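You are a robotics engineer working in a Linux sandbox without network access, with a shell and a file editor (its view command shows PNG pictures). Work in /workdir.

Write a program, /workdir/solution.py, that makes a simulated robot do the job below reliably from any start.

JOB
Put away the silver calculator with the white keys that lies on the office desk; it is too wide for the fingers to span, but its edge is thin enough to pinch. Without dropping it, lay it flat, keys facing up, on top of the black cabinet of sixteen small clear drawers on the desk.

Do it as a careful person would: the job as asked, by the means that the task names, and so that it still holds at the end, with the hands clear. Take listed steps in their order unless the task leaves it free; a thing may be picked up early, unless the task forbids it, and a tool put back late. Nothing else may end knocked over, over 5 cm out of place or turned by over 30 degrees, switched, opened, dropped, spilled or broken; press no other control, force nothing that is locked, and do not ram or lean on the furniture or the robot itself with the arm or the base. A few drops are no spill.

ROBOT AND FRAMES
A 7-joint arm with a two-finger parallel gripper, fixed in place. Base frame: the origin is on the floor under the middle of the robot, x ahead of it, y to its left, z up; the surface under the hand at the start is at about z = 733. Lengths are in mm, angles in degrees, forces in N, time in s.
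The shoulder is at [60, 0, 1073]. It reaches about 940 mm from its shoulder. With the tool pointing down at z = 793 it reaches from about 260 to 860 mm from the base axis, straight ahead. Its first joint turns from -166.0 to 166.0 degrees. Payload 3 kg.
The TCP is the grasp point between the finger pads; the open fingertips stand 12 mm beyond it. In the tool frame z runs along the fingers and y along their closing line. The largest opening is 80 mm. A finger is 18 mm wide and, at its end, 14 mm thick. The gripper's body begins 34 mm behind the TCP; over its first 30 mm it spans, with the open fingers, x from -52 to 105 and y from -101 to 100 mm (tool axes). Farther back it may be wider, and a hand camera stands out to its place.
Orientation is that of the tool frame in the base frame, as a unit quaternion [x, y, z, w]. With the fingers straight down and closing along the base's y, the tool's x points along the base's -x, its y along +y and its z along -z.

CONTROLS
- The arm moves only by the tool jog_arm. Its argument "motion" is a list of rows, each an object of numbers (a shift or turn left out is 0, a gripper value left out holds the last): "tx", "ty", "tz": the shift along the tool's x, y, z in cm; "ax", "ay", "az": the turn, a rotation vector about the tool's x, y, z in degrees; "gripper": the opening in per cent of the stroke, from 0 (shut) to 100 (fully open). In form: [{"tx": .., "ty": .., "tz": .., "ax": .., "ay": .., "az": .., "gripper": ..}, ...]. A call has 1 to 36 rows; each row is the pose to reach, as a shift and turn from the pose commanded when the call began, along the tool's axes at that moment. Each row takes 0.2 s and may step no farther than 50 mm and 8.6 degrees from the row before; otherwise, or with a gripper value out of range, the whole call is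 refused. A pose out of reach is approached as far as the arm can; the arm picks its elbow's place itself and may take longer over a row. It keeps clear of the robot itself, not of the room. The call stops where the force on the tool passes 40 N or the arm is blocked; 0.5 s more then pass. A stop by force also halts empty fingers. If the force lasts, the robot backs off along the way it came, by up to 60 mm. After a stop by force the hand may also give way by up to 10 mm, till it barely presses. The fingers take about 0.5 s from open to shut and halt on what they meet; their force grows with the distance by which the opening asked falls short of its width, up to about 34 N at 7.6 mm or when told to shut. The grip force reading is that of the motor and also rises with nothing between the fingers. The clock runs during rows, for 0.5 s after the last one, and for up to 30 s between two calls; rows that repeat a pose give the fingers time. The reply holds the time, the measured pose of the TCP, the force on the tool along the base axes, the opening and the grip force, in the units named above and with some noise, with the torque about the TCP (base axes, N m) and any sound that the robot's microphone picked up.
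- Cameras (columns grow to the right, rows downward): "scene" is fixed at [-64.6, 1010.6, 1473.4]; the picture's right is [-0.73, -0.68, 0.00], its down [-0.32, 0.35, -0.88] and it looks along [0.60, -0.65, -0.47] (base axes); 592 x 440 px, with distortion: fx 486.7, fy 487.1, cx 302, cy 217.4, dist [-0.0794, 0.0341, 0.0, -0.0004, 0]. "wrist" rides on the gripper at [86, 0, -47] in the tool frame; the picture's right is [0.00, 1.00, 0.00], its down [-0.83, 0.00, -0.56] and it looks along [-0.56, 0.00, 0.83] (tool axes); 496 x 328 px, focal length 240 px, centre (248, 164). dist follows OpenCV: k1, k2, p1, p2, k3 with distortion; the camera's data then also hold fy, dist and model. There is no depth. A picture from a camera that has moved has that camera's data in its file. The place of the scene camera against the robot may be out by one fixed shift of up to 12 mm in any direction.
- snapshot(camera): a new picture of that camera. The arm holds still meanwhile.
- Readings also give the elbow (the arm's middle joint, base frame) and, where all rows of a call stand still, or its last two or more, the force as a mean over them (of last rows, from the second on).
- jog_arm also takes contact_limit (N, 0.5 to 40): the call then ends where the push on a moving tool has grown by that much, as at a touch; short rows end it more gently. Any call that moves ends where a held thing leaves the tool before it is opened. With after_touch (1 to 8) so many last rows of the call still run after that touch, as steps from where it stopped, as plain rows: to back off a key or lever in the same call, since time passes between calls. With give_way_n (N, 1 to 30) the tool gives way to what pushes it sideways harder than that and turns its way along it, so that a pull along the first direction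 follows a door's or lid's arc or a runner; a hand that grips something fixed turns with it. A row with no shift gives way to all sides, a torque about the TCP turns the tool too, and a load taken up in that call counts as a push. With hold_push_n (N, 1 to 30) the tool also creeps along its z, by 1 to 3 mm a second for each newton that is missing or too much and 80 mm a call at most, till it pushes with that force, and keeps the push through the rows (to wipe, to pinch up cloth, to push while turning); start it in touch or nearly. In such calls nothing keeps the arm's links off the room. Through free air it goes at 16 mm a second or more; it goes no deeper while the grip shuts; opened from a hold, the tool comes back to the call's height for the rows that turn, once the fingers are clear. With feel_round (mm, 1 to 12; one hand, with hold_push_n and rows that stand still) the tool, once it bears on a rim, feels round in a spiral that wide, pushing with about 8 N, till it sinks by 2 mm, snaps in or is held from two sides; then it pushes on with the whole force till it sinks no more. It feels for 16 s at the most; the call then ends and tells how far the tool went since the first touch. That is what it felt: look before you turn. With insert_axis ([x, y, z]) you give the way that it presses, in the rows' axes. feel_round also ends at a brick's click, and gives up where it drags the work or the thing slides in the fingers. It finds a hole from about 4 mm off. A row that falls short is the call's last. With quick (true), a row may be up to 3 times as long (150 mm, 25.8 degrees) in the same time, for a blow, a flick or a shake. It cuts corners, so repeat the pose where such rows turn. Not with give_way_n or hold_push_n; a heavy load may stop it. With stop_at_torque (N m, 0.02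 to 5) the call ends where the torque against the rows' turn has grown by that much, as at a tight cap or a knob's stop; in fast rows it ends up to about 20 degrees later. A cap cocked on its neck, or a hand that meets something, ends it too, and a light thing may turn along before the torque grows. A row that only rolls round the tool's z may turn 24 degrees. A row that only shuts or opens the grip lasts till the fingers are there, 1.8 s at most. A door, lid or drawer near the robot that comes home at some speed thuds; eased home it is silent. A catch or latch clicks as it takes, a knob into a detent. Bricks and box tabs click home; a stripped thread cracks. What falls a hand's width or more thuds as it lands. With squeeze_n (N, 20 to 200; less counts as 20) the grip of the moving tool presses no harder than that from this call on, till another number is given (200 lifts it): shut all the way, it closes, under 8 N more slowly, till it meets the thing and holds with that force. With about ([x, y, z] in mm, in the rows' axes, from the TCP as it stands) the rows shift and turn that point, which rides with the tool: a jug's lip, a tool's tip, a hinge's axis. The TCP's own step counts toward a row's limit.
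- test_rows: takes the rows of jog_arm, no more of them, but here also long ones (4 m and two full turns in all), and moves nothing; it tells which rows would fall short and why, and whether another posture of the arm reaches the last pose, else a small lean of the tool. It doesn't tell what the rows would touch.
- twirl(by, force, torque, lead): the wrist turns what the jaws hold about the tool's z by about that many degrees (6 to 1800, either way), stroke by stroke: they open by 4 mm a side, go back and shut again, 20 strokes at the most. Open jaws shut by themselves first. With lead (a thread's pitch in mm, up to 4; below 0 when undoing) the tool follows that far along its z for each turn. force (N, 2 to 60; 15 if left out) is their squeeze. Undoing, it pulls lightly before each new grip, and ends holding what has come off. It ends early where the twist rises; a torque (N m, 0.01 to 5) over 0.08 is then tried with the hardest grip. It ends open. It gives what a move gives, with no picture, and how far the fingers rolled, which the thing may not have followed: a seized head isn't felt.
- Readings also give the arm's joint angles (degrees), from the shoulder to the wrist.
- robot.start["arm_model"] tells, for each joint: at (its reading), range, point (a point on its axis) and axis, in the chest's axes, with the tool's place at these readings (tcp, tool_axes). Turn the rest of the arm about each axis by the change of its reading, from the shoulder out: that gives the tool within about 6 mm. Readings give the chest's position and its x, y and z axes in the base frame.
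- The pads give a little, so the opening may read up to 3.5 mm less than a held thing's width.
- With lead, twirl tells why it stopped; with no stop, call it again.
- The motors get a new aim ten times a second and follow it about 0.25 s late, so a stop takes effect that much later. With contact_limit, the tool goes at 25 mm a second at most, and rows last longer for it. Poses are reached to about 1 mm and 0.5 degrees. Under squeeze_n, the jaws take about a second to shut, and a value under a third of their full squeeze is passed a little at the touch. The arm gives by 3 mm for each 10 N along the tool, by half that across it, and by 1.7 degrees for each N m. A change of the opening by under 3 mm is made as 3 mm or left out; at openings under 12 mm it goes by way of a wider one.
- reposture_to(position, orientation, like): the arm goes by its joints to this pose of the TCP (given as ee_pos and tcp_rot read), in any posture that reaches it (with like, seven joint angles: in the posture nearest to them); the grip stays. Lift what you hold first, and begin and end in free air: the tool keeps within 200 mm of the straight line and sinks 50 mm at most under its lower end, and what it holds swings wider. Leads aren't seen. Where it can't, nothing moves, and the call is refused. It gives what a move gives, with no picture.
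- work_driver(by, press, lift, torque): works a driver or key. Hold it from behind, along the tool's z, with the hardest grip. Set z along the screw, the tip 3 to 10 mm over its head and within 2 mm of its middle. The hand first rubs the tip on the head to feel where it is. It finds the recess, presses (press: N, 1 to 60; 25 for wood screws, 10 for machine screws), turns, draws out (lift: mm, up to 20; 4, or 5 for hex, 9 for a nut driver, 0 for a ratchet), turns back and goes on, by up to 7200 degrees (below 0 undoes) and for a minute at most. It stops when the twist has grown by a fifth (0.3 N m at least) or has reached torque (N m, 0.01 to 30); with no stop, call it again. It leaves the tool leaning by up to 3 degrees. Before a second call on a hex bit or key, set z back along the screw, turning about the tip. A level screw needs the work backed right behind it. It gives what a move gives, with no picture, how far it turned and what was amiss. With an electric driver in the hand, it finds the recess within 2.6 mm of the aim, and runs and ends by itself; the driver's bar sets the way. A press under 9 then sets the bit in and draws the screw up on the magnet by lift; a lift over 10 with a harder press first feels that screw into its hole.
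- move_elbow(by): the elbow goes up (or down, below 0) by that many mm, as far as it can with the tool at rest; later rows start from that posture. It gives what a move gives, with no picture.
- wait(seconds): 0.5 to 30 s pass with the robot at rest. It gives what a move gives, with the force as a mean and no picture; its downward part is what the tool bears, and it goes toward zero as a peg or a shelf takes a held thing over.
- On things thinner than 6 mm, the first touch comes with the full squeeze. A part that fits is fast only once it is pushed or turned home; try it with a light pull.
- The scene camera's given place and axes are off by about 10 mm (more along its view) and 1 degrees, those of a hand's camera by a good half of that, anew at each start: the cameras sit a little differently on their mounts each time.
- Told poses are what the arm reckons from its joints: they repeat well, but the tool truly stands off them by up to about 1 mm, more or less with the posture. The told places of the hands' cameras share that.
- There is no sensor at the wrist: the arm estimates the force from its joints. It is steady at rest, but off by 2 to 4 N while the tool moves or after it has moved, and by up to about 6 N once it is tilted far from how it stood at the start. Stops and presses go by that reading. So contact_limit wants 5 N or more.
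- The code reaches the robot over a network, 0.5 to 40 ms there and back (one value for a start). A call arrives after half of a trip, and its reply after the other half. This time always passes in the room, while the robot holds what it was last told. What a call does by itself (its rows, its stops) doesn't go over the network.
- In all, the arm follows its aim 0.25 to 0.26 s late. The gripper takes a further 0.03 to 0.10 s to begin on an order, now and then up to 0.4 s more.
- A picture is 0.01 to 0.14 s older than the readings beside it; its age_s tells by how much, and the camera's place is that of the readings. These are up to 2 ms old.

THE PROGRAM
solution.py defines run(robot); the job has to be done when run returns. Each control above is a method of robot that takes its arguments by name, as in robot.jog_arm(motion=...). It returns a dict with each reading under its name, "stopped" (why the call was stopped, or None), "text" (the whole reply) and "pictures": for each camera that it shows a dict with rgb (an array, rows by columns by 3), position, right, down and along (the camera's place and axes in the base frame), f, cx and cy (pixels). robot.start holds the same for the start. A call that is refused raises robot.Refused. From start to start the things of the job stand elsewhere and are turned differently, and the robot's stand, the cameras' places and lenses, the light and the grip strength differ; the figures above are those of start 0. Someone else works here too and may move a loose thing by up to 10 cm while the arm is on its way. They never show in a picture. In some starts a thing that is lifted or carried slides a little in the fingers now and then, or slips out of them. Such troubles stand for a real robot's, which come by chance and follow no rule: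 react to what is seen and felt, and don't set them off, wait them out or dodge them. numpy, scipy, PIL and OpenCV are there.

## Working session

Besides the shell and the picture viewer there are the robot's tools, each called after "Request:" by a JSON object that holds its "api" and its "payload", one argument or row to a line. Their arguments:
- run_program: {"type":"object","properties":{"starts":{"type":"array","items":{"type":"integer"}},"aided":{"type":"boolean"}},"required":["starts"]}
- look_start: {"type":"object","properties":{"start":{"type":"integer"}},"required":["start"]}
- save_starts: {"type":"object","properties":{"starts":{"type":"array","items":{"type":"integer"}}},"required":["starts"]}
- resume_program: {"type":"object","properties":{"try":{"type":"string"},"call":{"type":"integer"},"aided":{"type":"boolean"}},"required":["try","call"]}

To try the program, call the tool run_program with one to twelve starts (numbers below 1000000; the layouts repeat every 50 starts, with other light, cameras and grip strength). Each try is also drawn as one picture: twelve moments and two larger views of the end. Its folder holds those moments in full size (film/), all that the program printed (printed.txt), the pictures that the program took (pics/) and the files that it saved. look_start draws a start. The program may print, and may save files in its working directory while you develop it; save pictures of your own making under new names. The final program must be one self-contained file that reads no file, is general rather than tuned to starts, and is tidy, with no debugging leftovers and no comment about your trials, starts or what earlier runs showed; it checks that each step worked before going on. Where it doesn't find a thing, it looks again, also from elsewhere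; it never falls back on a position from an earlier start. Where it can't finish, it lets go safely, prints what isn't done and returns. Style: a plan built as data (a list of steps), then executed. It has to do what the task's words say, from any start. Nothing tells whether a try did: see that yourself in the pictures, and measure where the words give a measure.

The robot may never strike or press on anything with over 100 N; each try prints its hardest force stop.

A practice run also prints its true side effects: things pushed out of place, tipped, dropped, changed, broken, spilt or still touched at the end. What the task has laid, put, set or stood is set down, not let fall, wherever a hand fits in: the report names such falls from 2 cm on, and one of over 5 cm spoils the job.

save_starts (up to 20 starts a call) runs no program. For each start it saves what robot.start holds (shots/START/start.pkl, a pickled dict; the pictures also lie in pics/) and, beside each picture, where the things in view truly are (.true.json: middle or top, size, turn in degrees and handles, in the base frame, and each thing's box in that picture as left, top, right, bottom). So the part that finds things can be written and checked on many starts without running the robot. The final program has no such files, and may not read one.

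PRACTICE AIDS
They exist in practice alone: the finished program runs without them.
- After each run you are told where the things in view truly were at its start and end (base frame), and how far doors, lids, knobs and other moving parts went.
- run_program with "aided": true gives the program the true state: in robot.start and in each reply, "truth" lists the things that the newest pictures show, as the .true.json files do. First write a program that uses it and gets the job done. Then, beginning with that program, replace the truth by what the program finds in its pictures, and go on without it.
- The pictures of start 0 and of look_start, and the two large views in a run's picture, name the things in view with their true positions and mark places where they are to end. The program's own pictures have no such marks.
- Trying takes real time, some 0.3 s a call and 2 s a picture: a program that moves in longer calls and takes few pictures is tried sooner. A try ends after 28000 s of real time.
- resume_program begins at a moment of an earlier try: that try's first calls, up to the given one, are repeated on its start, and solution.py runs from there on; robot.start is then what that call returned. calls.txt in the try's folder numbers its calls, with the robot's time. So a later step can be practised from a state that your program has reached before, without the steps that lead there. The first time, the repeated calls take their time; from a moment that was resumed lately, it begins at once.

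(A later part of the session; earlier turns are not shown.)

```bash
cd /workdir && cat dev/main.py
```

```text
"""Lay the calculator flat, keys up, on top of the cabinet of small drawers.

The calculator is too wide for the fingers. It is therefore slid to a free edge of the desk,
pushed a little over it and pinched there with a level hand. On the cabinet the same is done in
reverse: it is set down across the front edge and then pushed fully onto the top.

Lengths are in mm, angles in degrees, forces in N. PLAN, at the end, lists the steps.
"""
from collections import namedtuple
from itertools import product

import cv2
import numpy as np
from scipy.optimize import least_squares
from scipy.spatial.transform import Rotation

CALC_WIDTH, CALC_LENGTH, CALC_THICKNESS = 100.0, 145.0, 18.0
CAB_WIDTH, CAB_DEPTH, CAB_HEIGHT = 400.0, 160.0, 300.0
ROUGH_DESK_LEVEL = 733.0    # only seeds the first search; the true level is measured

STROKE = 80.0               # widest opening of the fingers
FINGERTIP = 12.0            # how far the fingertips stand beyond the TCP
FINGER_HALF_WIDTH = 9.0
BALANCE = 16.0              # an overhanging calculator keeps its middle this far inside the edge
PINCH_REACH = 36.0          # from the TCP to the middle of the pinched calculator
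STAGING = 70.0              # the calculator is lined up with its middle this far inside the edge
MIN_LIKENESS = 0.6          # least correlation at which a pattern counts as seen
MAX_SETBACKS = 8

UP = np.array([0.0, 0.0, 1.0])
FAR = 3000.0


class Trouble(Exception):
    """A step did not have the effect that it should have."""


# ---------------------------------------------------------------------------------- geometry

Pose = namedtuple("Pose", "position axes")


def direction(heading):
    return np.array([np.cos(np.radians(heading)), np.sin(np.radians(heading)), 0.0])


def bearing(vector):
    return np.degrees(np.arctan2(vector[1], vector[0]))


def wrap(angle, period=360.0):
    return (angle + period / 2) % period - period / 2


def tool_axes(heading, pitch=90.0, roll=0.0):
    """Fingers `pitch` below level; the camera is under them at roll 0, over them at 180."""
    return Rotation.from_euler("ZYZ", [heading, 90 + pitch, roll], degrees=True).as_matrix()


def shifted(pose, shift):
    return Pose(pose.position + shift, pose.axes)


class Frame:
    """An upright frame. A thing's origin is under its middle; an edge's y points inward."""

    def __init__(self, origin, yaw):
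        self.origin = np.array(origin, float)
        self.yaw = float(yaw)
        self.axes = np.column_stack([direction(yaw), direction(yaw + 90), UP])
        self.inward = self.axes[:, 1]

    def to_base(self, points):
        return np.asarray(points, float) @ self.axes.T + self.origin

    def to_local(self, points):
        return (np.asarray(points, float) - self.origin) @ self.axes

    def at(self, x, y, z=0.0, turn=0.0):
        return Frame(self.to_base([x, y, z]), self.yaw + turn)


def corners(calculator):
    return calculator.to_base([(x * CALC_WIDTH, y * CALC_LENGTH, 0)
                               for x, y in product((-0.5, 0.5), repeat=2)])


# ------------------------------------------------------------------------------------ vision

# `sketch` is a flat picture for searching; `points` and `colours` serve the fine fit, in which
# `detail` is the size of the finest feature.
Pattern = namedtuple("Pattern", "sketch points colours detail")
Match = namedtuple("Match", "score frame")
SKETCH_CELL = 5.0


def paint(size, ground, patches, cell, blur):
    """Draw (x, y, width, length, colour) patches; gives every cell's x, y and colour."""
    fine = cell / 4
    xs, ys = (fine * (np.arange(n) - (n - 1) / 2) for n in 4 * np.round(np.divide(size, cell)))
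    image = np.full((len(ys), len(xs), 3), ground, np.float32)
    for x, y, width, length, colour in patches:
        image[np.ix_(np.abs(ys - y) < length / 2, np.abs(xs - x) < width / 2)] = colour
    layers = [*np.meshgrid(xs, ys), cv2.GaussianBlur(image, (0, 0), blur / fine)]
    return [cv2.resize(a, None, fx=0.25, fy=0.25, interpolation=cv2.INTER_AREA) for a in layers]


def calculator_pattern():
    """The calculator's sloping face, with the display toward +y."""
    wood, silver, white, grey, ink = 80, 212, 232, 155, 40
    green, red, blue = (195, 210, 165), (190, 55, 40), (55, 95, 165)
    keys = list(product((-32.7, -10.9, 10.9, 32.7), (11.8, -5.3, -22.5, -39.9, -57.2)))
    patches = [(0, 0, CALC_WIDTH, CALC_LENGTH, silver), (22.3, 62, 34, 7.7, ink),
               (-22, 62.6, 30, 3, grey), (0, 42.7, 76, 20, green), (5.2, 42.3, 3.6, 14, ink)]
    for x in (17, 28.4):
        patches += [(x, 42.3, 9.4, 13.8, ink), (x, 42.3, 4.2, 10, green)]
    for x, y in keys:
        patches += [(x, y, 16, 12, white), (x, y, 4, 5, grey)]
    patches += [(-32.6, 12, 17, 12.4, red), (10.6, -57.4, 17, 13, blue)]
    x, y, colours = paint((88, 136), wood, patches, 2, 1.2)
    points = np.dstack([x, y, 15.6 + 0.056 * y + 1.3 * (y < 24)])
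    sketch = paint((190, 190), wood, patches, SKETCH_CELL, 2)[2].min(2)
    return Pattern(sketch, points.reshape(-1, 3), colours.reshape(-1, 3), 1.2)


def cabinet_pattern():
    """The cabinet's front, which faces -y: four by four pale drawers in a black frame."""
    black, pale = 30, 110
    drawers = [(96.2 * i, 73 * j + 0.5, 89, 65, pale)
               for i, j in product((-1.5, -0.5, 0.5, 1.5), repeat=2)]
    size = (CAB_WIDTH - 4, CAB_HEIGHT - 4)
    x, z, colours = paint(size, black, drawers, 4, 2.5)
    points = np.dstack([x, np.full_like(x, -CAB_DEPTH / 2), z + CAB_HEIGHT / 2])
    sketch = paint(size, black, drawers, SKETCH_CELL, 3)[2].min(2)
    return Pattern(sketch, points.reshape(-1, 3)[::2], colours.reshape(-1, 3)[::2], 2.5)


CALCULATOR, CABINET = calculator_pattern(), cabinet_pattern()


class View:
    """A picture and its camera. `mount` corrects the camera's told place (shift, then turn)."""

    def __init__(self, picture, mount=np.zeros(6), fingers=()):
        self.picture, self.fingers = picture, fingers
        told = np.column_stack([picture["right"], picture["down"], picture["along"]])
        self.position = picture["position"] + told @ mount[:3]
        self.axes = told @ Rotation.from_rotvec(mount[3:], degrees=True).as_matrix()

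    def remounted(self, mount):
        return View(self.picture, mount, self.fingers)

    def project(self, points):
        lens = self.picture
        local = (points - self.position) @ self.axes
        x, y = (local[..., k] / np.maximum(local[..., 2], 1) for k in (0, 1))
        k1, k2, p1, p2, k3 = lens.get("dist", np.zeros(5))
        r2 = np.minimum(x * x + y * y, 1.5)
        gain = 1 + r2 * (k1 + r2 * (k2 + r2 * k3)) + 2 * (p1 * y + p2 * x)
        return np.stack([lens["f"] * (x * gain + p2 * r2) + lens["cx"],
                         lens.get("fy", lens["f"]) * (y * gain + p1 * r2) + lens["cy"]], -1)

    def image(self, blur):
        """The picture blurred by so many pixels, with NaN where the fingers hide it."""
        image = cv2.GaussianBlur(np.asarray(self.picture["rgb"], np.float32), (0, 0), blur)
        for finger in self.fingers:
            outline = cv2.convexHull(self.project(finger).astype(np.int32))
            cv2.fillConvexPoly(image, outline, [np.nan] * 3)
        return image

    def sample(self, image, points):
        """The colours at a grid of points in space; NaN where they are out of sight."""
        pixels = np.clip(self.project(points), -10, 10000).astype(np.float32)
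        return cv2.remap(image, pixels, None, cv2.INTER_LINEAR, borderValue=[np.nan] * 3)


def likeness(view, image, pattern, places):
    """Correlation of the picture with the pattern put at each of the (x, y, z, yaw) places."""
    turns = Rotation.from_rotvec(places[:, 3:] * UP, degrees=True).as_matrix()
    seen = view.sample(image, pattern.points @ turns.transpose(0, 2, 1) + places[:, None, :3])
    shown = np.isfinite(seen[..., :1])
    count = np.maximum(shown.sum(1, keepdims=True, dtype=np.float32), 1)
    a, b = ((c - c.sum(1, keepdims=True) / count) * shown
            for c in (np.where(shown, seen, 0), pattern.colours * shown))
    ab, aa, bb = (np.einsum("nij,nij->n", u, v) for u, v in ((a, b), (a, a), (b, b)))
    return ab / np.sqrt(aa * bb + 1) * np.minimum(1, shown.mean((1, 2)) / 0.2)


def align(view, pattern, guess, free_height=False, scales=(2, 1, 0.5, 0.25, 0.12)):
    """Shift and turn a guessed frame, in ever finer steps, till the pattern fits best."""
    ray = guess.to_base(pattern.points.mean(0)) - view.position
    distance = np.linalg.norm(ray)
    ways = [(pattern.detail, 0, 0, 0), (0, pattern.detail, 0, 0), (0, 0, 0, 1)]
    if free_height:
        ways.append((*(3 * pattern.detail * ray / distance), 0))
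    moves = np.array(list(product((0, -1, 1), repeat=len(ways)))) @ np.array(ways)
    place = np.r_[guess.origin, guess.yaw]
    for scale in scales:
        image = view.image(view.picture["f"] / distance * pattern.detail * max(0.8, 0.6 * scale))
        for _ in range(8):
            scores = likeness(view, image, pattern, place + scale * moves)
            if scores.argmax() == 0:
                break
            place = place + scale * moves[scores.argmax()]
    return Match(scores.max(), Frame(place[:3], place[3]))


def best_of(matches):
    return max(matches, key=lambda match: match.score)


def search_calculator(view, centre, radius, free_height=False):
    """The best match of the calculator within `radius` of `centre`, lying at its level."""
    size = len(CALCULATOR.sketch)
    middle = (size - 1) / 2
    ticks = np.arange(-radius, radius + size * SKETCH_CELL, SKETCH_CELL) - middle * SKETCH_CELL
    x, y = np.meshgrid(ticks, ticks)
    plan = view.sample(view.image(1), centre + np.dstack([x, y, np.full_like(x, CALC_THICKNESS)]))
    plan = np.nan_to_num(plan.min(2), nan=np.median(view.picture["rgb"]))
    plan += np.random.default_rng(0).normal(0, 20, plan.shape)    # drowns faint look-alikes
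    yaws, maps = np.arange(0.0, 180.0, 6.0), []
    for yaw in yaws:
        turn = cv2.getRotationMatrix2D((middle, middle), -yaw, 1)
        sketch = cv2.warpAffine(CALCULATOR.sketch, turn, (size, size),
                                borderMode=cv2.BORDER_REPLICATE)
        maps.append(cv2.matchTemplate(plan, sketch, cv2.TM_CCOEFF_NORMED))
    peaks, peak_yaws = np.max(maps, 0), yaws[np.argmax(maps, 0)]
    matches = []
    for _ in range(6):
        _, _, _, (column, row) = cv2.minMaxLoc(peaks)
        cv2.circle(peaks, (column, row), 4, -1, -1)
        origin = centre + [column * SKETCH_CELL - radius, row * SKETCH_CELL - radius, 0]
        for flip in (0, 180):
            guess = Frame(origin, peak_yaws[row, column] + flip)
            matches.append(align(view, CALCULATOR, guess, scales=(4, 2)))
    return align(view, CALCULATOR, best_of(matches).frame, free_height)


def search_cabinet(view, level):
    """The best match of the cabinet's front among the upright planes that face the camera."""
    def lines(grey):
        filled = np.log(np.nan_to_num(grey, nan=64) + 10)
        return (filled - cv2.GaussianBlur(filled, (0, 0), 3.5)) * np.isfinite(grey)

    sketch, image = lines(CABINET.sketch), view.image(0.8)
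    half_height, half_width = (np.array(sketch.shape) - 1) * SKETCH_CELL / 2
    x, z = np.meshgrid(np.arange(-800, 800, SKETCH_CELL),
                       np.arange(-25, CAB_HEIGHT + 30, SKETCH_CELL))
    foot, ahead = np.r_[view.position[:2], level], bearing(view.axes[:, 2])
    matches = []
    for facing, distance in product(ahead + np.arange(-85, 86, 5), np.geomspace(220, 900, 33)):
        plane = Frame(foot + distance * direction(facing), facing - 90)
        front = lines(view.sample(image, plane.to_base(np.dstack([x, 0 * x, z]))).mean(2))
        scores = cv2.matchTemplate(np.clip(front, -0.2, 0.2), sketch, cv2.TM_CCOEFF)
        _, score, _, (column, row) = cv2.minMaxLoc(scores)
        matches.append(Match(score, plane.at(x[0, column] + half_width, CAB_DEPTH / 2,
                                             z[row, 0] + half_height - CAB_HEIGHT / 2)))
    return align(view, CABINET, best_of(matches).frame, free_height=True)


def fit_mount(views, frames):
    """The hand camera's mount error that makes several sightings of the calculator agree.

    Gives the mount, the calculator's frame and the largest disagreement left, in pixels.
    """
    marks = np.array([(x, y, CALC_THICKNESS) for x in (-25, 25) for y in (-50, 50)])
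    leeway = np.array([20, 20, 20, 2.5, 2.5, 2.5])
    state = np.r_[np.zeros(6), frames[-1].origin, frames[-1].yaw]

    def misfit(trial, pixels):
        points = Frame(trial[6:9], trial[9]).to_base(marks)
        errors = np.array([view.remounted(trial[:6]).project(points) for view in views]) - pixels
        return np.r_[errors.ravel(), trial[:6] / leeway]

    for _ in range(3):
        pixels = []
        for view, frame in zip(views, frames):
            view = view.remounted(state[:6])
            pixels.append(view.project(align(view, CALCULATOR, frame, True).frame.to_base(marks)))
        fit = least_squares(misfit, state, args=(np.array(pixels),))
        state, frames = fit.x, [Frame(fit.x[6:9], fit.x[9])] * len(views)
    return state[:6], frames[0], np.abs(fit.fun).max()


def trace_edge(views, inside, half_length):
    """Scan outward from the frame `inside` to the first straight border that all views show.

    Only a border at the desk's own level lies at the same place in views from different spots.
    """
    along, out = np.arange(-half_length, half_length, 4.0), np.arange(500.0)
    y, x = np.meshgrid(-out, along)
    strips = [np.log(view.sample(view.image(0.7), inside.to_base(np.dstack([x, y, 0 * x]))) + 10)
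              for view in views]

    def contrast(width):
        steps = np.array([np.roll(s, width, 1) - np.roll(s, -width, 1) for s in strips])
        steps[:, :, :width] = steps[:, :, -width:] = 0
        return np.nan_to_num(np.linalg.norm(steps, axis=3))

    borders = np.flatnonzero(np.median(contrast(4), 1).min(0) > 0.2)
    if not len(borders):
        raise Trouble("an edge of the desk is not to be seen")
    near = contrast(2)[:, :, borders[0]:borders[0] + 14]
    clear = near.max(2) > 0.1
    xs, ys = np.broadcast_to(along, clear.shape)[clear], -out[borders[0] + near.argmax(2)][clear]
    offset, slope = least_squares(lambda line: line[0] + line[1] * xs - ys,
                                  [np.median(ys), 0], loss="cauchy").x
    return inside.at(0, offset, turn=np.degrees(slope))


# ------------------------------------------------------------------------------ arm postures

Box = namedtuple("Box", "frame low high")
Option = namedtuple("Option", "pose cost", defaults=[0.0])
Route = namedtuple("Route", "cost choices postures")

BASE = Frame([0, 0, 0], 0)
STAND = [Box(BASE, (-210, -140, 0), (180, 230, 740)),      # the robot's plate
         Box(BASE, (-205, 120, 0), (-140, 195, FAR))]      # the mast on it

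# Balls (x, y, z, radius) in the tool frame that cover the hand, its fingers and its load.
< truncated lines 323-609 >
..., radius):
        """Whether the view shows the calculator near `centre`; if so, its place is noted."""
        match = search_calculator(view, centre, radius, free_height=not self.arm.mount.any())
        if match.score > MIN_LIKENESS:
            self.calculator = match.frame
        return match.score > MIN_LIKENESS

    def inspect(self, expected):
        """Look closely at the calculator on the desk."""
        if not self.sighted(self.look_at(expected, 260), expected, 150):
            raise Trouble("the calculator is not where it should be")

    def confirm_unmoved(self):
        """With the fingers in place, make sure that the calculator still lies as last seen."""
        match = align(self.arm.wrist_view(), CALCULATOR, self.calculator)
        moved = np.abs(corners(match.frame) - corners(self.calculator)).max()
        if match.score < MIN_LIKENESS or moved > 8:
            raise Trouble("the calculator has been moved")

    def push(self, goal, pitches):
        """Push the calculator with both fingers along `goal`'s y till its middle is at y = 0."""
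        arm = self.arm
        line = goal.at(goal.to_local(self.calculator.origin)[0], 0)
        rear = line.to_local(corners(self.calculator))[:, 1].min()
        broadside = abs(wrap(self.calculator.yaw - goal.yaw - 90, 180)) < 45
        arm.grip(STROKE if broadside else 55)
        starts = [pushing_pose(line, rear - 10, pitch) for pitch in pitches]
        _, (choice,) = self.travel([[Option(shifted(pose, 55 * UP), 30 * k)
                                     for k, pose in enumerate(starts)]])
        if arm.jog(starts[choice], step=5, contact_limit=10):
            raise Trouble("the fingers met something on their way down")
        self.confirm_unmoved()
        depth = CALC_WIDTH if broadside else CALC_LENGTH
        blocked = arm.jog(pushing_pose(line, -depth / 2, pitches[choice]), step=4, contact_limit=12)
        arm.shift(-8 * line.inward)
        if blocked:
            raise Trouble("the calculator does not slide freely")
        arm.shift(60 * UP)

    def drag(self, goal):
        """Slide the calculator to `goal`, either end first, with two fingertips off its keys."""
        arm = self.arm
        spot = [0, 34, CALC_THICKNESS + FINGERTIP]
        least = wrap(goal.yaw - self.calculator.yaw, 180)
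        plans = []
        for turn, side in product((least, least - 180 * np.sign(least)), (-90, 90)):
            if abs(turn) < 115:
                way = np.linspace(np.r_[self.calculator.origin, 0], np.r_[goal.origin, turn], 3)
                frames = [Frame(point[:3], self.calculator.yaw + point[3]) for point in way]
                plans.append([[Option(Pose(f.to_base(spot) + 30 * UP, tool_axes(f.yaw + side)))]
                              for f in frames])
        arm.grip(45)
        plan = plans[self.travel(*plans, ahead=2)[0]]
        start, end = (shifted(plan[k][0].pose, -30 * UP) for k in (0, -1))
        arm.jog(shifted(start, 5 * UP), step=8)
        touched = arm.jog(shifted(start, -6 * UP), step=1.2, contact_limit=5)
        self.confirm_unmoved()
        if not touched:
            raise Trouble("the fingers did not feel the calculator")
        end.position[2] = arm.pose.position[2]
        arm.jog(end, step=12, turn=4, hold_push_n=8)
        arm.shift(70 * UP)

    def let_go(self, edge, pitch):
        """Lower the held calculator across `edge`, ease it off the fingers and draw them back."""
        arm = self.arm
        goal = holding_pose(edge, self.roll, pitch)
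        arm.jog(goal, step=3, contact_limit=7)
        if not arm.holding or arm.pose.position[2] - goal.position[2] > 10:
            raise Trouble("the calculator did not come down on the edge as it should")
        arm.grip(56, step=4)
        if pitch:
            arm.shift(-UP * max(0, CALC_WIDTH * np.tan(np.radians(pitch)) - 14), step=3)
        arm.shift(-70 * edge.inward, step=8)
        self.calculator = edge.at(0, BALANCE, turn=90)

    def back_off(self):
        """After a setback, bring the hand into free air without dropping what it holds."""
        arm = self.arm
        fingers = arm.pose.axes[:, 2]
        if arm.holding:
            arm.shift(30 * UP, step=8)
        elif fingers[2] > -0.6:
            arm.grip(56)
            arm.shift(-60 * direction(bearing(fingers)), step=8)
        elif self.calculator and arm.pose.position[2] < self.calculator.origin[2] + 70:
            arm.shift(70 * UP, step=12)

    def give_up(self):
        """Leave things safe: a calculator still held goes back onto the desk."""
        if self.arm.holding:
            self.travel([[Option(shifted(holding_pose(self.berth, self.roll), 150 * UP))]])
            self.let_go(self.berth, 0)

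    # ---- the steps

    def find_cabinet(self):
        """Look where the hand is; else pan about, first above where the scene camera points."""
        arm = self.arm

        def views():
            yield arm.wrist_view()
            hint = search_calculator(arm.scene_view(), ROUGH_DESK_LEVEL * UP, 900)
            spots = [hint.frame.origin] * bool(hint.score > MIN_LIKENESS) + [arm.pose.position]
            for azimuth, turn in product(map(self.azimuth, spots), (0, -55, 55)):
                lookout = arm.kinematics.shoulder + 330 * direction(azimuth) + 190 * UP
                yield self.look_at(lookout, 0, azimuth + turn, pitches=(80,))

        for view in views():
            match = search_cabinet(view, ROUGH_DESK_LEVEL)
            if match.score > 0.75:
                self.cabinet = match.frame
                return
        raise Trouble("the cabinet is nowhere in sight")

    def find_calculator(self):
        """Look over the desk from several places, and on top of the cabinet."""
        for x, y in ((70, -420), (-60, -330), (160, -510)):
            self.overview = self.look_down(x, y)
            if self.sighted(self.overview, self.cabinet.to_base([x, y, 0]), 450):
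                return
            if self.landing and self.sighted_on_top():
                return
        raise Trouble("the calculator is nowhere in sight")

    def sighted_on_top(self):
        view = self.look_on_top(self.cabinet.to_local(self.landing[0].origin)[0])
        return self.sighted(view, self.cabinet.origin + CAB_HEIGHT * UP, CAB_WIDTH / 2)

    def calibrate(self):
        """Views of the calculator from several sides give the camera's mount and the desk level."""
        views, frames = [self.overview], [self.calculator]
        for turn, pitch in ((-65, 90), (0, 124), (65, 90)):
            target = frames[-1].origin
            views.append(self.look_at(target, 230, self.azimuth(target) + turn, (pitch, 105)))
            if not self.sighted(views[-1], target, 60):
                raise Trouble("the calculator is not where it was")
            frames.append(self.calculator)
        mount, frame, disagreement = fit_mount(views, frames)
        if disagreement > 1.5:
            raise Trouble("the views of the calculator disagree")
        self.arm.mount, self.calculator = mount, frame

    def measure_cabinet(self):
        level = self.calculator.origin[2]
        front = self.cabinet.to_base([0, -CAB_DEPTH / 2, 0.6 * CAB_HEIGHT])
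        view = self.look_at(front, 380, self.cabinet.yaw + 90, pitches=(70, 80))
        rough = search_cabinet(view, level).frame
        match = align(view, CABINET, Frame([*rough.origin[:2], level], rough.yaw))
        if match.score < 0.75:
            raise Trouble("the cabinet's drawers are not seen clearly")
        self.cabinet = match.frame

    def measure_desk(self):
        views = [self.overview.remounted(self.arm.mount), self.look_down(160, -510)]
        front = trace_edge(views, self.cabinet.at(40, -300), 150)
        front_y = self.cabinet.to_local(front.origin)[1]
        end = trace_edge(views, self.cabinet.at(CAB_WIDTH / 2 - 20, front_y + 200, turn=90), 180)
        if abs(wrap(end.yaw - front.yaw - 90)) > 1.5:
            raise Trouble("the edges found do not form the desk's corner")
        self.front = front.at(front.to_local(end.origin)[0], 0)
        self.end = end.at(end.to_local(self.front.origin)[0], 0)

    def choose_berth(self):
        """Pick the place on the desk's edges where a level hand has the most room."""
        places = [self.front.at(-gap, 0) for gap in (90, 150, 220, 290, 350)]
        places += [self.end.at(gap, 0) for gap in (85, 150, 220, 290)]
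        candidates, costs = list(product(places, (90, -90))), []
        for place, roll in candidates:
            pinch = holding_pose(place, roll)
            stages = [[Option(shifted(pinch, shift))] for shift in (-45 * place.inward, 150 * UP)]
            boxes = [box for box in self.obstacles() if box.frame is not self.calculator]
            costs.append(self.arm.kinematics.route(None, stages, boxes).cost
                         + 0.05 * np.linalg.norm(place.origin - self.calculator.origin))
        if not np.isfinite(min(costs)):
            raise Trouble("no edge of the desk can be reached with a level hand")
        self.berth, self.roll = candidates[np.argmin(costs)]

    def line_up(self):
        for _ in range(4):
            self.inspect(self.calculator.origin)
            x, y, _ = self.berth.to_local(self.calculator.origin)
            askew = wrap(self.calculator.yaw - self.berth.yaw - 90, 180)
            if abs(x) < 15 and BALANCE - 5 < y < STAGING + 25 and abs(askew) < 8:
                return
            goal = self.berth.at(0, STAGING, turn=90)
            self.drag(goal)
            self.calculator = goal
        raise Trouble("the calculator does not follow the fingers")

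    def push_over_edge(self):
        def overhanging():
            y = self.berth.to_local(self.calculator.origin)[1]
            askew = wrap(self.calculator.yaw - self.berth.yaw - 90, 180)
            return y < BALANCE + 3 and abs(askew) < 8

        if not overhanging():
            goal = self.berth.at(0, BALANCE, turn=180)
            self.push(goal, pitches=(90, 75))
            self.inspect(goal.origin)
        if not overhanging():
            raise Trouble("the calculator does not overhang as it should")

    def pinch(self):
        arm, berth = self.arm, self.berth
        x, y, _ = berth.to_local(self.calculator.origin)
        goal = holding_pose(berth.at(x, y - BALANCE), self.roll)
        arm.grip(64)
        self.travel([[Option(shifted(goal, 170 * UP - 20 * berth.inward))],
                     [Option(shifted(goal, -48 * berth.inward))]])
        if arm.jog(goal, step=4, contact_limit=10):
            raise Trouble("the fingers met something beside the desk")
        arm.grip(30, step=15)
        arm.grip(0, step=4)
        if not arm.holding:
            raise Trouble("the fingers closed on nothing")

    def lift(self):
        if self.arm.shift(150 * UP, step=10) or not self.arm.holding:
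            raise Trouble("the calculator did not come along")

    def carry(self):
        cabinet = self.cabinet
        across = [Option(Pose(cabinet.to_base([x, -330, CAB_HEIGHT + 30]),
                              tool_axes(cabinet.yaw + 90 + turn, pitch, self.roll)))
                  for x, turn, pitch in product((0, 120), (-40, 0, 40, 70), (0, 25, 45))]
        landings = [(cabinet.at(x, -CAB_DEPTH / 2, CAB_HEIGHT), pitch)
                    for x, pitch in product((-80, 0, 80), (0, 10, 15, 20, 24))]
        above = [Option(shifted(holding_pose(edge, self.roll, pitch), 35 * UP),
                        3 * pitch + 0.1 * abs(cabinet.to_local(edge.origin)[0]))
                 for edge, pitch in landings]
        self.landing = landings[len(landings) // 2]
        _, (_, choice) = self.travel([across, above])
        self.landing = landings[choice]
        if not self.arm.holding:
            raise Trouble("the calculator slipped out of the fingers")

    def set_down(self):
        self.let_go(*self.landing)

    def push_home(self):
        for _ in range(4):
            if not self.sighted_on_top():
                raise Trouble("the calculator is not on the cabinet")
            if self.well_on_top():
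                return
            self.push(self.cabinet.at(0, -3, CAB_HEIGHT), pitches=(65, 55))
        raise Trouble("the calculator still juts out over the cabinet's top")


# A step runs if `needed` holds. If it fails, the plan is taken up again at the step `fallback`.
Step = namedtuple("Step", "name action fallback needed", defaults=[lambda job: True])

PLAN = [
    Step("find the cabinet", Job.find_cabinet, "find the cabinet"),
    Step("find the calculator", Job.find_calculator, "find the calculator"),
    Step("calibrate the hand camera", Job.calibrate, "find the calculator",
         lambda job: not job.arm.mount.any()),
    Step("measure the cabinet", Job.measure_cabinet, "find the cabinet"),
    Step("measure the desk's edges", Job.measure_desk, "find the calculator"),
    Step("find the calculator again", Job.find_calculator, "find the calculator again",
         lambda job: job.berth and not job.arm.holding),
    Step("choose an edge of the desk", Job.choose_berth, "find the calculator",
         lambda job: not job.berth),
    Step("line the calculator up with the edge", Job.line_up, "find the calculator again",
         lambda job: job.on_desk() and not job.arm.holding),
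    Step("push it part way over the edge", Job.push_over_edge, "find the calculator again",
         lambda job: job.on_desk() and not job.arm.holding),
    Step("pinch its overhanging side", Job.pinch, "find the calculator again",
         lambda job: job.on_desk() and not job.arm.holding),
    Step("lift it", Job.lift, "find the calculator again",
         lambda job: job.arm.holding and job.arm.pose.position[2] < job.berth.origin[2] + 120),
    Step("carry it to the cabinet", Job.carry, "find the calculator again",
         lambda job: job.arm.holding),
    Step("set it down across the top's front edge", Job.set_down, "find the calculator again",
         lambda job: job.arm.holding),
    Step("push it fully onto the top", Job.push_home, "find the calculator again"),
]


def run(robot):
    job = Job(robot)
    names = [step.name for step in PLAN]
    index = setbacks = 0
    try:
        while index < len(PLAN):
            step = PLAN[index]
            try:
                if step.needed(job):
                    step.action(job)
                index += 1
            except (Trouble, robot.Refused) as trouble:
                print(f"Could not {step.name}: {trouble}")
                job.back_off()
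                setbacks += 1
                if setbacks > MAX_SETBACKS:
                    job.give_up()
                    break
                index = names.index(step.fallback)
    except (Trouble, robot.Refused) as trouble:
        print(f"Could not withdraw: {trouble}")
    if index < len(PLAN):
        print("Not done: " + "; ".join(names[index:]))
    else:
        print("The calculator lies flat, keys up, on top of the cabinet.")
```

```bash
cd /workdir && cat dev/wrap.py && cat dev/common.py && cat dev/mont.py && ls runs && ls runs/008_start1
```

```text
# ======== development wrapper (logs only) ========
import pickle, traceback
np.set_printoptions(suppress=True, precision=1, linewidth=200)
_run, _align, _fit = run, align, fit_mount
class Spy:
    def __init__(s, r):
        s.r=r; s.start=r.start; s.Refused=r.Refused; s.log=[]; s.step=''; s.last=r.start; s.f=open('log.txt','w')
        s.th={t['name']:t for t in r.start.get('truth',[])}; s.job=None
    def say(s,*a): print(*a,file=s.f,flush=True)
    def note(s,r):
        t={t['name']:t for t in r.get('truth',[])}; s.th.update(t); return t.get('calculator')
    def snapshot(s,camera):
        r=s.r.snapshot(camera=camera); c=s.note(r)
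        s.log.append(dict(step=s.step,cam=camera,pic=r['pictures'][camera],calc=c,mount=s.job.arm.mount,rd={k:v for k,v in s.last.items() if k!='pictures'}))
        return r
    def __getattr__(s,n):
        def f(**k):
            try: r=getattr(s.r,n)(**k)
            except s.Refused as e: s.say('   REFUSED',n,e); raise
            s.last=r
            if n!='wait': s.say('     ',n,r['time'],r['ee_pos'],'F',r['wrist_force'],'op',r['opening'],r['finger_force'],'q',np.round(r['joint angles']).astype(int),(r['stopped'] or '')[:150],[l for l in r['text'].split('\n') if 'sound' in l or 'hear' in l] or '')
            return r
        return f
def run(robot):
    global align, fit_mount
    s=Spy(robot)
    def align(view,pattern,guess,*a,**k):
        m=_align(view,pattern,guess,*a,**k)
        if 'scales' not in k and not s.step.startswith('calib'): s.say('    match','calc' if pattern is CALCULATOR else 'cab',f'{m.score:.2f}',m.frame.origin,round(wrap(m.frame.yaw),1))
        return m
    def fit_mount(*a):
        r=_fit(*a); s.say('  mount',np.round(r[0],2).tolist(),round(r[2],2)); return r
    def wrapped(step):
        def act(job):
            s.step=step.name; s.job=job; s.say('>',step.name)
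            try: step.action(job)
            except Trouble as e: s.say('  TROUBLE',e); raise
            if 'calculator' in s.th and job.arm.holding: s.snapshot('wrist'); s.snapshot('scene')
            c=s.th.get('calculator'); k=s.th.get('spares cabinet top')
            if c and job.arm.holding:
                P=job.arm.pose; s.say('  inhand',(c['centre']-P.position)@P.axes,'yaw',round(wrap(c['yaw']-bearing(P.axes[:,2]),180)),'tilt',c['tilt'])
            elif c and job.calculator: s.say('  calc err',job.calculator.origin+10*UP-c['centre'],round(wrap(job.calculator.yaw-c['yaw']),1),'true in cab',job.cabinet.to_local(c['centre']),round(wrap(c['yaw']-job.cabinet.yaw)))
            if k and step.name.endswith('the cabinet') and not job.arm.holding: s.say('  cab err',job.cabinet.to_local(k['top'])-300*UP,round(wrap(job.cabinet.yaw-k['yaw']),1))
            if 'edges' in step.name: s.say('  edges',job.cabinet.to_local(job.front.origin),job.cabinet.to_local(job.end.origin),round(wrap(job.front.yaw-job.cabinet.yaw),2),round(wrap(job.end.yaw-job.cabinet.yaw-90),2))
            if 'choose' in step.name: s.say('  berth',job.cabinet.to_local(job.berth.origin),job.roll,'shoulder',job.cabinet.to_local(job.arm.kinematics.shoulder))
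        return step._replace(action=act)
    orig=list(PLAN); PLAN[:]=[wrapped(x) for x in orig]
    try: _run(s)
    except Exception: s.say(traceback.format_exc()); raise
    finally:
        PLAN[:]=orig; j=s.job
        pickle.dump(dict(log=s.log,cab=j.cabinet and (j.cabinet.origin,j.cabinet.yaw),th=s.th),open('snaps.pkl','wb'))
import pickle,json,numpy as np,cv2
from scipy.spatial.transform import Rotation as R
def load(i):
    d=pickle.load(open(f'/workdir/shots/{i}/start.pkl','rb'))
    th={}
    for c in ['scene','wrist']:
        for t in json.load(open(f'/workdir/shots/{i}/pics/000_{c}.true.json'))['things']: th[t['name']]=t
    return d,th
def proj(p,P):
    P=np.asarray(P,float)-p['position']
    z=P@np.asarray(p['along']);x=P@np.asarray(p['right'])/z;y=P@np.asarray(p['down'])/z
    if p.get('dist') is not None:
        k1,k2,p1,p2,k3=p['dist'];r2=x*x+y*y;g=1+k1*r2+k2*r2*r2+k3*r2**3
        x,y=x*g+2*p1*x*y+p2*(r2+2*x*x),y*g+p1*(r2+2*y*y)+2*p2*x*y
    u=p['f']*x+p['cx'];v=p.get('fy',p['f'])*y+p['cy']
    u=np.where(z>1,u,-1e4)
    return np.stack([u,v],-1)
def cabframe(th):
    k=th['spares cabinet top'];a=np.radians(k['yaw'])
    M=np.array([[np.cos(a),-np.sin(a),0],[np.sin(a),np.cos(a),0],[0,0,1]])
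    o=np.array(k['top'])-[0,0,300]
    return M,o
import sys,cv2,numpy as np
out,cols,sc=sys.argv[1],int(sys.argv[2]),float(sys.argv[3])
ims=[cv2.resize(cv2.imread(f),None,fx=sc,fy=sc,interpolation=cv2.INTER_CUBIC if sc>1 else cv2.INTER_AREA) for f in sys.argv[4:]]
h=max(i.shape[0] for i in ims);w=max(i.shape[1] for i in ims)
m=np.zeros((h*((len(ims)+cols-1)//cols),w*cols,3),np.uint8)
for k,i in enumerate(ims): m[k//cols*h:k//cols*h+i.shape[0],k%cols*w:k%cols*w+i.shape[1]]=i
cv2.imwrite(out,m)
002_start1
004_start0
005_start0
005_start1
006_start0
007_start1
008_start1
008_start11
calls.txt
film
film.png
log.txt
pics
printed.txt
snaps.pkl
solution.py
```

```bash
cd /workdir && sed -n 318,615p dev/main.py
```

```text
STAND = [Box(BASE, (-210, -140, 0), (180, 230, 740)),      # the robot's plate
         Box(BASE, (-205, 120, 0), (-140, 195, FAR))]      # the mast on it

# Balls (x, y, z, radius) in the tool frame that cover the hand, its fingers and its load.
HAND_BALLS = [(0, y, -68, 36) for y in (-70, -35, 0, 35, 70)] + [
    (88, 0, -58, 26), (-45, 0, -78, 30), (0, 0, -125, 50), (0, 0, -175, 52), (0, 0, -220, 55)]
FINGER_BALLS = [(0, y, -2, 14) for y in (-42, 0, 42)]
LOAD_BALLS = [(x, 0, PINCH_REACH + z, 10) for x in (-65, 0, 65) for z in (-42, 0, 42)]


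class Kinematics:
    """The arm's geometry; every method works on many postures at once."""

    def __init__(self, start):
        model = start["arm_model"]
        chest, origin = np.array(start["chest axes"]), np.array(start["chest position"])
        self.zero = np.array(model["at"])
        self.low, self.high = np.array(model["range"]).T
        self.points = np.array(model["point"]) @ chest + origin
        self.axes = np.array(model["axis"]) @ chest
        self.tcp = np.array(model["tcp"]) @ chest + origin
        self.tool = (np.array(model["tool_axes"]) @ chest).T
        self.shoulder = self.points[0]

    def forward(self, joints):
        """The TCP, the tool's axes and each joint's point and axis."""
        turn, shift = np.tile(np.eye(3), (len(joints), 1, 1)), np.zeros((len(joints), 3))
        points, axes = [], []
        for point, axis, angle in zip(self.points, self.axes, np.radians(joints - self.zero).T):
            points.append(turn @ point + shift)
            axes.append(turn @ axis)
            turn = turn @ Rotation.from_rotvec(angle[:, None] * axis).as_matrix()
            shift = points[-1] - turn @ point
        return turn @ self.tcp + shift, turn @ self.tool, np.stack(points, 1), np.stack(axes, 1)

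    def solve(self, poses):
        """Differing postures that reach one of the poses, and which pose each reaches."""
        which = np.repeat(np.arange(len(poses)), max(20, 150 // len(poses)))
        positions, tools = (np.array(part)[which] for part in zip(*poses))
        joints = np.random.default_rng(0).uniform(self.low, self.high, (len(which), 7))
        joints[:, 1:4] = joints[:, 1:4] * 0.5 + [25, 0, 55]    # seeds lean forward, elbow up
        joints[:, 0] = bearing((positions - self.shoulder).T) - 0.7 * joints[:, 2]
        for _ in range(30):
            tcp, tool, points, axes = self.forward(joints)
            turn = Rotation.from_matrix(tools @ tool.transpose(0, 2, 1)).as_rotvec()
            error = np.hstack([(positions - tcp) / 300, turn])
            rates = np.concatenate([np.cross(axes, tcp[:, None] - points) / 300, axes], 2)
            damped = rates.transpose(0, 2, 1) @ rates + 1e-3 * np.eye(6)
            step = np.degrees(rates @ np.linalg.solve(damped, error[..., None]))[..., 0]
            step /= np.maximum(1, np.abs(step).max(1, keepdims=True) / 25)
            joints = np.clip(joints + step, self.low + 6, self.high - 6)
        good = np.linalg.norm(error, axis=1) < 0.003
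        _, distinct = np.unique(np.c_[which, joints // 8][good], axis=0, return_index=True)
        return joints[good][distinct], which[good][distinct]

    def strain(self, joints, boxes, loaded):
        """Cost of nearness to obstacles and joint limits and of a tilted load; inf at a touch."""
        tcp, tool, points, axes = self.forward(joints)
        elbow, wrist = points[:, 3], points[:, 4]
        links = [self.shoulder + 220 * axes[:, 2]]
        links += [elbow + offset * axes[:, 3] for offset in (-45, 45)]
        links += [wrist - offset * axes[:, 4] for offset in (100, 200, 300, 380)]
        links += [wrist + offset * axes[:, 5] for offset in (-45, 45)]
        balls = np.array(HAND_BALLS + (LOAD_BALLS if loaded else FINGER_BALLS))
        hand = tcp[:, None] + balls[:, :3] @ tool.transpose(0, 2, 1)
        centres = np.concatenate([np.stack(links, 1), hand], 1)
        radii = np.r_[np.full(len(links), 70), balls[:, 3]]
        off_trunk = np.maximum(hand - self.shoulder, [-FAR, -FAR, 0])
        gaps = [np.linalg.norm(off_trunk, axis=2) - balls[:, 3] - 80]
        for box in boxes:
            local = box.frame.to_local(centres)
            gaps.append(np.linalg.norm(local - np.clip(local, box.low, box.high), axis=2) - radii)
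        gap = np.hstack(gaps).min(1)
        margin = np.minimum(joints - self.low, self.high - joints).min(1)
        tilt = np.degrees(np.arccos(np.minimum(1, np.abs(tool[:, 2, 1])))) * loaded
        cost = 0.1 * np.maximum(0, 45 - gap) ** 2 + 0.2 * np.maximum(0, 30 - margin) ** 2
        return np.where(gap > 2, cost + 0.03 * tilt ** 2, np.inf)

    def route(self, start, stages, boxes, loaded=False):
        """The easiest chain of postures from `start` (or anywhere) through one option a stage."""
        routes = [Route(0.0, [], [])]
        ends = None if start is None else np.array([start], float)
        for options in stages:
            joints, which = self.solve([option.pose for option in options])
            if not len(joints):
                return Route(np.inf, [], [])
            own = self.strain(joints, boxes, loaded) + [options[k].cost for k in which]
            keep = np.argsort(own)[:100]
            joints, which = joints[keep], which[keep]
            costs = np.array([[route.cost] for route in routes]) + own[keep]
            if ends is not None:
                spans = joints[None] - ends[:, None]
                costs += np.linalg.norm(spans * [1, 1, 1, 1, 0.6, 0.6, 0.4], axis=2)
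                tried = costs.argsort(0).argsort(0) < 8
                i, j = np.nonzero(tried)
                way = ends[i, None] + spans[i, j, None] * np.linspace(0, 1, 16)[1:-1, None]
                strains = self.strain(way.reshape(-1, 7), boxes, loaded)
                costs[tried] += strains.reshape(len(i), -1).mean(1)
                costs[~tried] = np.inf
            routes = [Route(costs[i, j], routes[i].choices + [which[j]],
                            routes[i].postures + [joints[j]])
                      for j, i in enumerate(costs.argmin(0))]
            ends = joints
        return min(routes, key=lambda route: route.cost)


# ------------------------------------------------------------------------------------ the arm

class Arm:
    """Moves, grip and pictures, with poses in the base frame."""

    def __init__(self, robot):
        self.robot = robot
        self.reading = robot.start
        self.kinematics = Kinematics(robot.start)
        self.mount = np.zeros(6)
        camera = robot.start["pictures"]["wrist"]
        self.camera_place = (camera["position"] - self.pose.position) @ self.pose.axes
        self.camera_axis = camera["along"] @ self.pose.axes

    @property
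    def pose(self):
        return Pose(np.array(self.reading["ee_pos"], float),
                    Rotation.from_quat(self.reading["tcp_rot"]).as_matrix())

    @property
    def holding(self):
        return 6 < self.reading["opening"] < CALC_THICKNESS + 6

    def jog(self, goal, step=25.0, turn=6.0, **options):
        """Go straight to a pose by rows of `step` mm; tells why it stopped short, if it did."""
        while True:
            position, axes = self.pose
            shift = (goal.position - position) @ axes
            twist = Rotation.from_matrix(axes.T @ goal.axes).as_rotvec(degrees=True)
            count = int(max(np.linalg.norm(shift) / step, np.linalg.norm(twist) / turn)) + 1
            rows = np.linspace(0, np.r_[shift / 10, twist], count + 1)[1:37].tolist()
            motion = [dict(zip(("tx", "ty", "tz", "ax", "ay", "az"), row)) for row in rows]
            self.reading = self.robot.jog_arm(motion=motion, **options)
            if self.reading["stopped"] or count == len(rows):
                return self.reading["stopped"]

    def shift(self, offset, **options):
        return self.jog(shifted(self.pose, offset), **options)

    def grip(self, opening, step=STROKE):
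        """Bring the fingers to an opening by rows of `step` mm."""
        change = abs(opening - self.reading["opening"])
        if change > 1:
            widths = np.linspace(self.reading["opening"], opening, int(change / step) + 2)[1:]
            rows = [{"gripper": float(np.clip(100 * width / STROKE, 0, 100))} for width in widths]
            self.reading = self.robot.jog_arm(motion=rows + rows[-1:] * 2)

    def follow(self, route, stages):
        """Take up a route's postures, as far as `stages` goes."""
        if not np.isfinite(route.cost):
            raise Trouble("the arm has no free way there")
        for options, choice, posture in zip(stages, route.choices, route.postures):
            position, axes = options[choice].pose
            self.reading = self.robot.reposture_to(
                position=position.tolist(), like=posture.tolist(),
                orientation=Rotation.from_matrix(axes).as_quat().tolist())
            if self.reading["stopped"]:
                raise Trouble(self.reading["stopped"])

    def wrist_view(self):
        self.reading = self.robot.wait(seconds=0.5)
        position, axes = self.pose
        finger = np.array([(x, self.reading["opening"] / 2 + y, z) for x in (-13, 13)
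                           for y, z in ((-2, 14), (17, 14), (-2, -34), (30, -34))])
        fingers = [position + (finger * [1, side, 1]) @ axes.T for side in (-1, 1)]
        return View(self.robot.snapshot(camera="wrist")["pictures"]["wrist"], self.mount, fingers)

    def scene_view(self):
        return View(self.robot.snapshot(camera="scene")["pictures"]["scene"])

    def camera_pose(self, target, heading, pitch, distance):
        """The tool pose in which the hand camera has `target` straight ahead at `distance`."""
        axes = tool_axes(heading, pitch)
        return Pose(target - axes @ (self.camera_place + distance * self.camera_axis), axes)


# ------------------------------------------------------------------------------------ the job

def holding_pose(edge, roll, pitch=0.0):
    """The tool pose in which the pinched calculator rests across `edge`, on its far side."""
    axes = tool_axes(edge.yaw + 90, pitch, roll)
    far_side = edge.to_base([0, BALANCE + CALC_WIDTH / 2, 0])
    face_up = axes[:, 1] * np.sign(axes[2, 1])
    return Pose(far_side - (PINCH_REACH + CALC_WIDTH / 2) * axes[:, 2]
                + (CALC_THICKNESS / 2 + 1) * face_up, axes)


def pushing_pose(edge, y, pitch):
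    """The tool pose, camera in front, in which the fingers' front stands at `y` of the edge."""
    sine, cosine = np.sin(np.radians(pitch)), np.cos(np.radians(pitch))
    front = FINGERTIP * cosine + FINGER_HALF_WIDTH * sine
    height = FINGERTIP * sine + FINGER_HALF_WIDTH * cosine + 4.5
    return Pose(edge.to_base([0, y - front, height]), tool_axes(edge.yaw + 90, pitch, 180))


class Job:
    """What is known of the room so far, and the steps that use and extend it."""

    def __init__(self, robot):
        self.arm = Arm(robot)
        self.cabinet = None       # frame under the cabinet's middle, y toward the wall
        self.calculator = None    # frame under the calculator's middle, as last seen
        self.overview = None      # the view from above in which the calculator was found
        self.front = None         # the desk's front edge
        self.end = None           # the desk's end edge
        self.berth = None         # the place on one of these where the calculator is pinched
        self.roll = None          # the hand's roll for that pinch
        self.landing = None       # the place on the cabinet's edge and the pitch for setting down

    # ---- the room

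    def obstacles(self):
        """Boxes that the arm keeps out of."""
        if self.cabinet is None:
            return STAND
        cabinet, x, y = self.cabinet, CAB_WIDTH / 2, CAB_DEPTH / 2
        front = cabinet.to_local(self.front.origin)[1] if self.front else -FAR
        end = cabinet.to_local(self.end.origin)[0] if self.end else FAR
        boxes = STAND + [
            Box(cabinet, (-FAR, front, -FAR), (end, FAR, 0)),              # desk
            Box(cabinet, (-x, -y, 0), (x, y, CAB_HEIGHT)),                 # cabinet
            Box(cabinet, (-x, -y - 16, 0), (x, y, CAB_HEIGHT - 30)),       # its handles
            Box(cabinet, (-FAR, y, -FAR), (FAR, FAR, FAR)),                # wall
            Box(cabinet, (-FAR, -500, 0), (-x - 20, FAR, 30)),             # low things on the desk
            Box(cabinet, (-FAR, -420, 0), (-x - 20, FAR, 200)),            # tall things on the desk
            Box(cabinet, (x + 200, -y - 10, 0), (FAR, FAR, FAR)),          # things on the wall
            Box(cabinet, (x + 550, -660, -FAR), (FAR, FAR, FAR))]          # the next table
        if self.calculator and not self.arm.holding:
            half = np.array([CALC_WIDTH / 2, CALC_LENGTH / 2, CALC_THICKNESS])
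            boxes.append(Box(self.calculator, -half, half))
        return boxes

    def azimuth(self, point):
        return bearing(point - self.arm.kinematics.shoulder)

    def on_desk(self):
        return self.cabinet.to_local(self.calculator.origin)[2] < CAB_HEIGHT / 2

    def well_on_top(self):
        reach = np.abs(self.cabinet.to_local(corners(self.calculator))).max(0)
        return not self.on_desk() and reach[0] < CAB_WIDTH / 2 and reach[1] < CAB_DEPTH / 2

    # ---- moving and looking

    def travel(self, *plans, ahead=0):
        """Follow the easiest of several plans, each a list of stages of options.

        The last `ahead` stages are only planned for. Gives the plan's index and its choices.
        """
        arm = self.arm
        for detour in (False, True):
            full = [self.detour(plan[0][0].pose) + plan if detour else plan for plan in plans]
            routes = [arm.kinematics.route(arm.reading["joint angles"], stages,
                                           self.obstacles(), arm.holding) for stages in full]
            best = int(np.argmin([route.cost for route in routes]))
            if np.isfinite(routes[best].cost):
                break
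        arm.follow(routes[best], full[best][:len(full[best]) - ahead])
        return best, routes[best].choices[-len(plans[best]):]

    def detour(self, goal):
        """Two stages that lead to `goal` through the freer air higher up and nearer the robot."""
        return [[Option(shifted(pose, rise * UP - back * direction(self.azimuth(pose.position))))
                 for rise in (60, 180) for back in (-80, 0, 120)] for pose in (self.arm.pose, goal)]

    def look_at(self, target, distance, heading=None, pitches=(110, 90, 124)):
        """Take a picture of a point; the first of `pitches` is preferred."""
        heading = self.azimuth(target) if heading is None else heading
        self.travel([[Option(self.arm.camera_pose(target, heading + turn, pitch, distance),
                             2 * abs(turn) + 5 * abs(pitch - pitches[0]))
                      for turn in (0, -25, 25, -60, 60) for pitch in pitches]])
        return self.arm.wrist_view()

    def look_down(self, x, y):
        """Take a picture from high above the desk, at x, y of the cabinet's frame."""
        return self.look_at(self.cabinet.to_base([x, y, 460]), 0, pitches=(124, 112, 100))

    def look_on_top(self, x=0.0):
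        """Take a picture of the cabinet's top from above its front edge."""
        position = self.cabinet.to_base([np.clip(x, -100, 100), -150, CAB_HEIGHT + 130])
        self.travel([[Option(Pose(position, tool_axes(self.cabinet.yaw + 90, pitch, 180)))
                      for pitch in (35, 45)]])
        return self.arm.wrist_view()

    def sighted(self, view, centre, radius):
        """Whether the view shows the calculator near `centre`; if so, its place is noted."""
        match = search_calculator(view, centre, radius, free_height=not self.arm.mount.any())
        if match.score > MIN_LIKENESS:
            self.calculator = match.frame
        return match.score > MIN_LIKENESS

    def inspect(self, expected):
```

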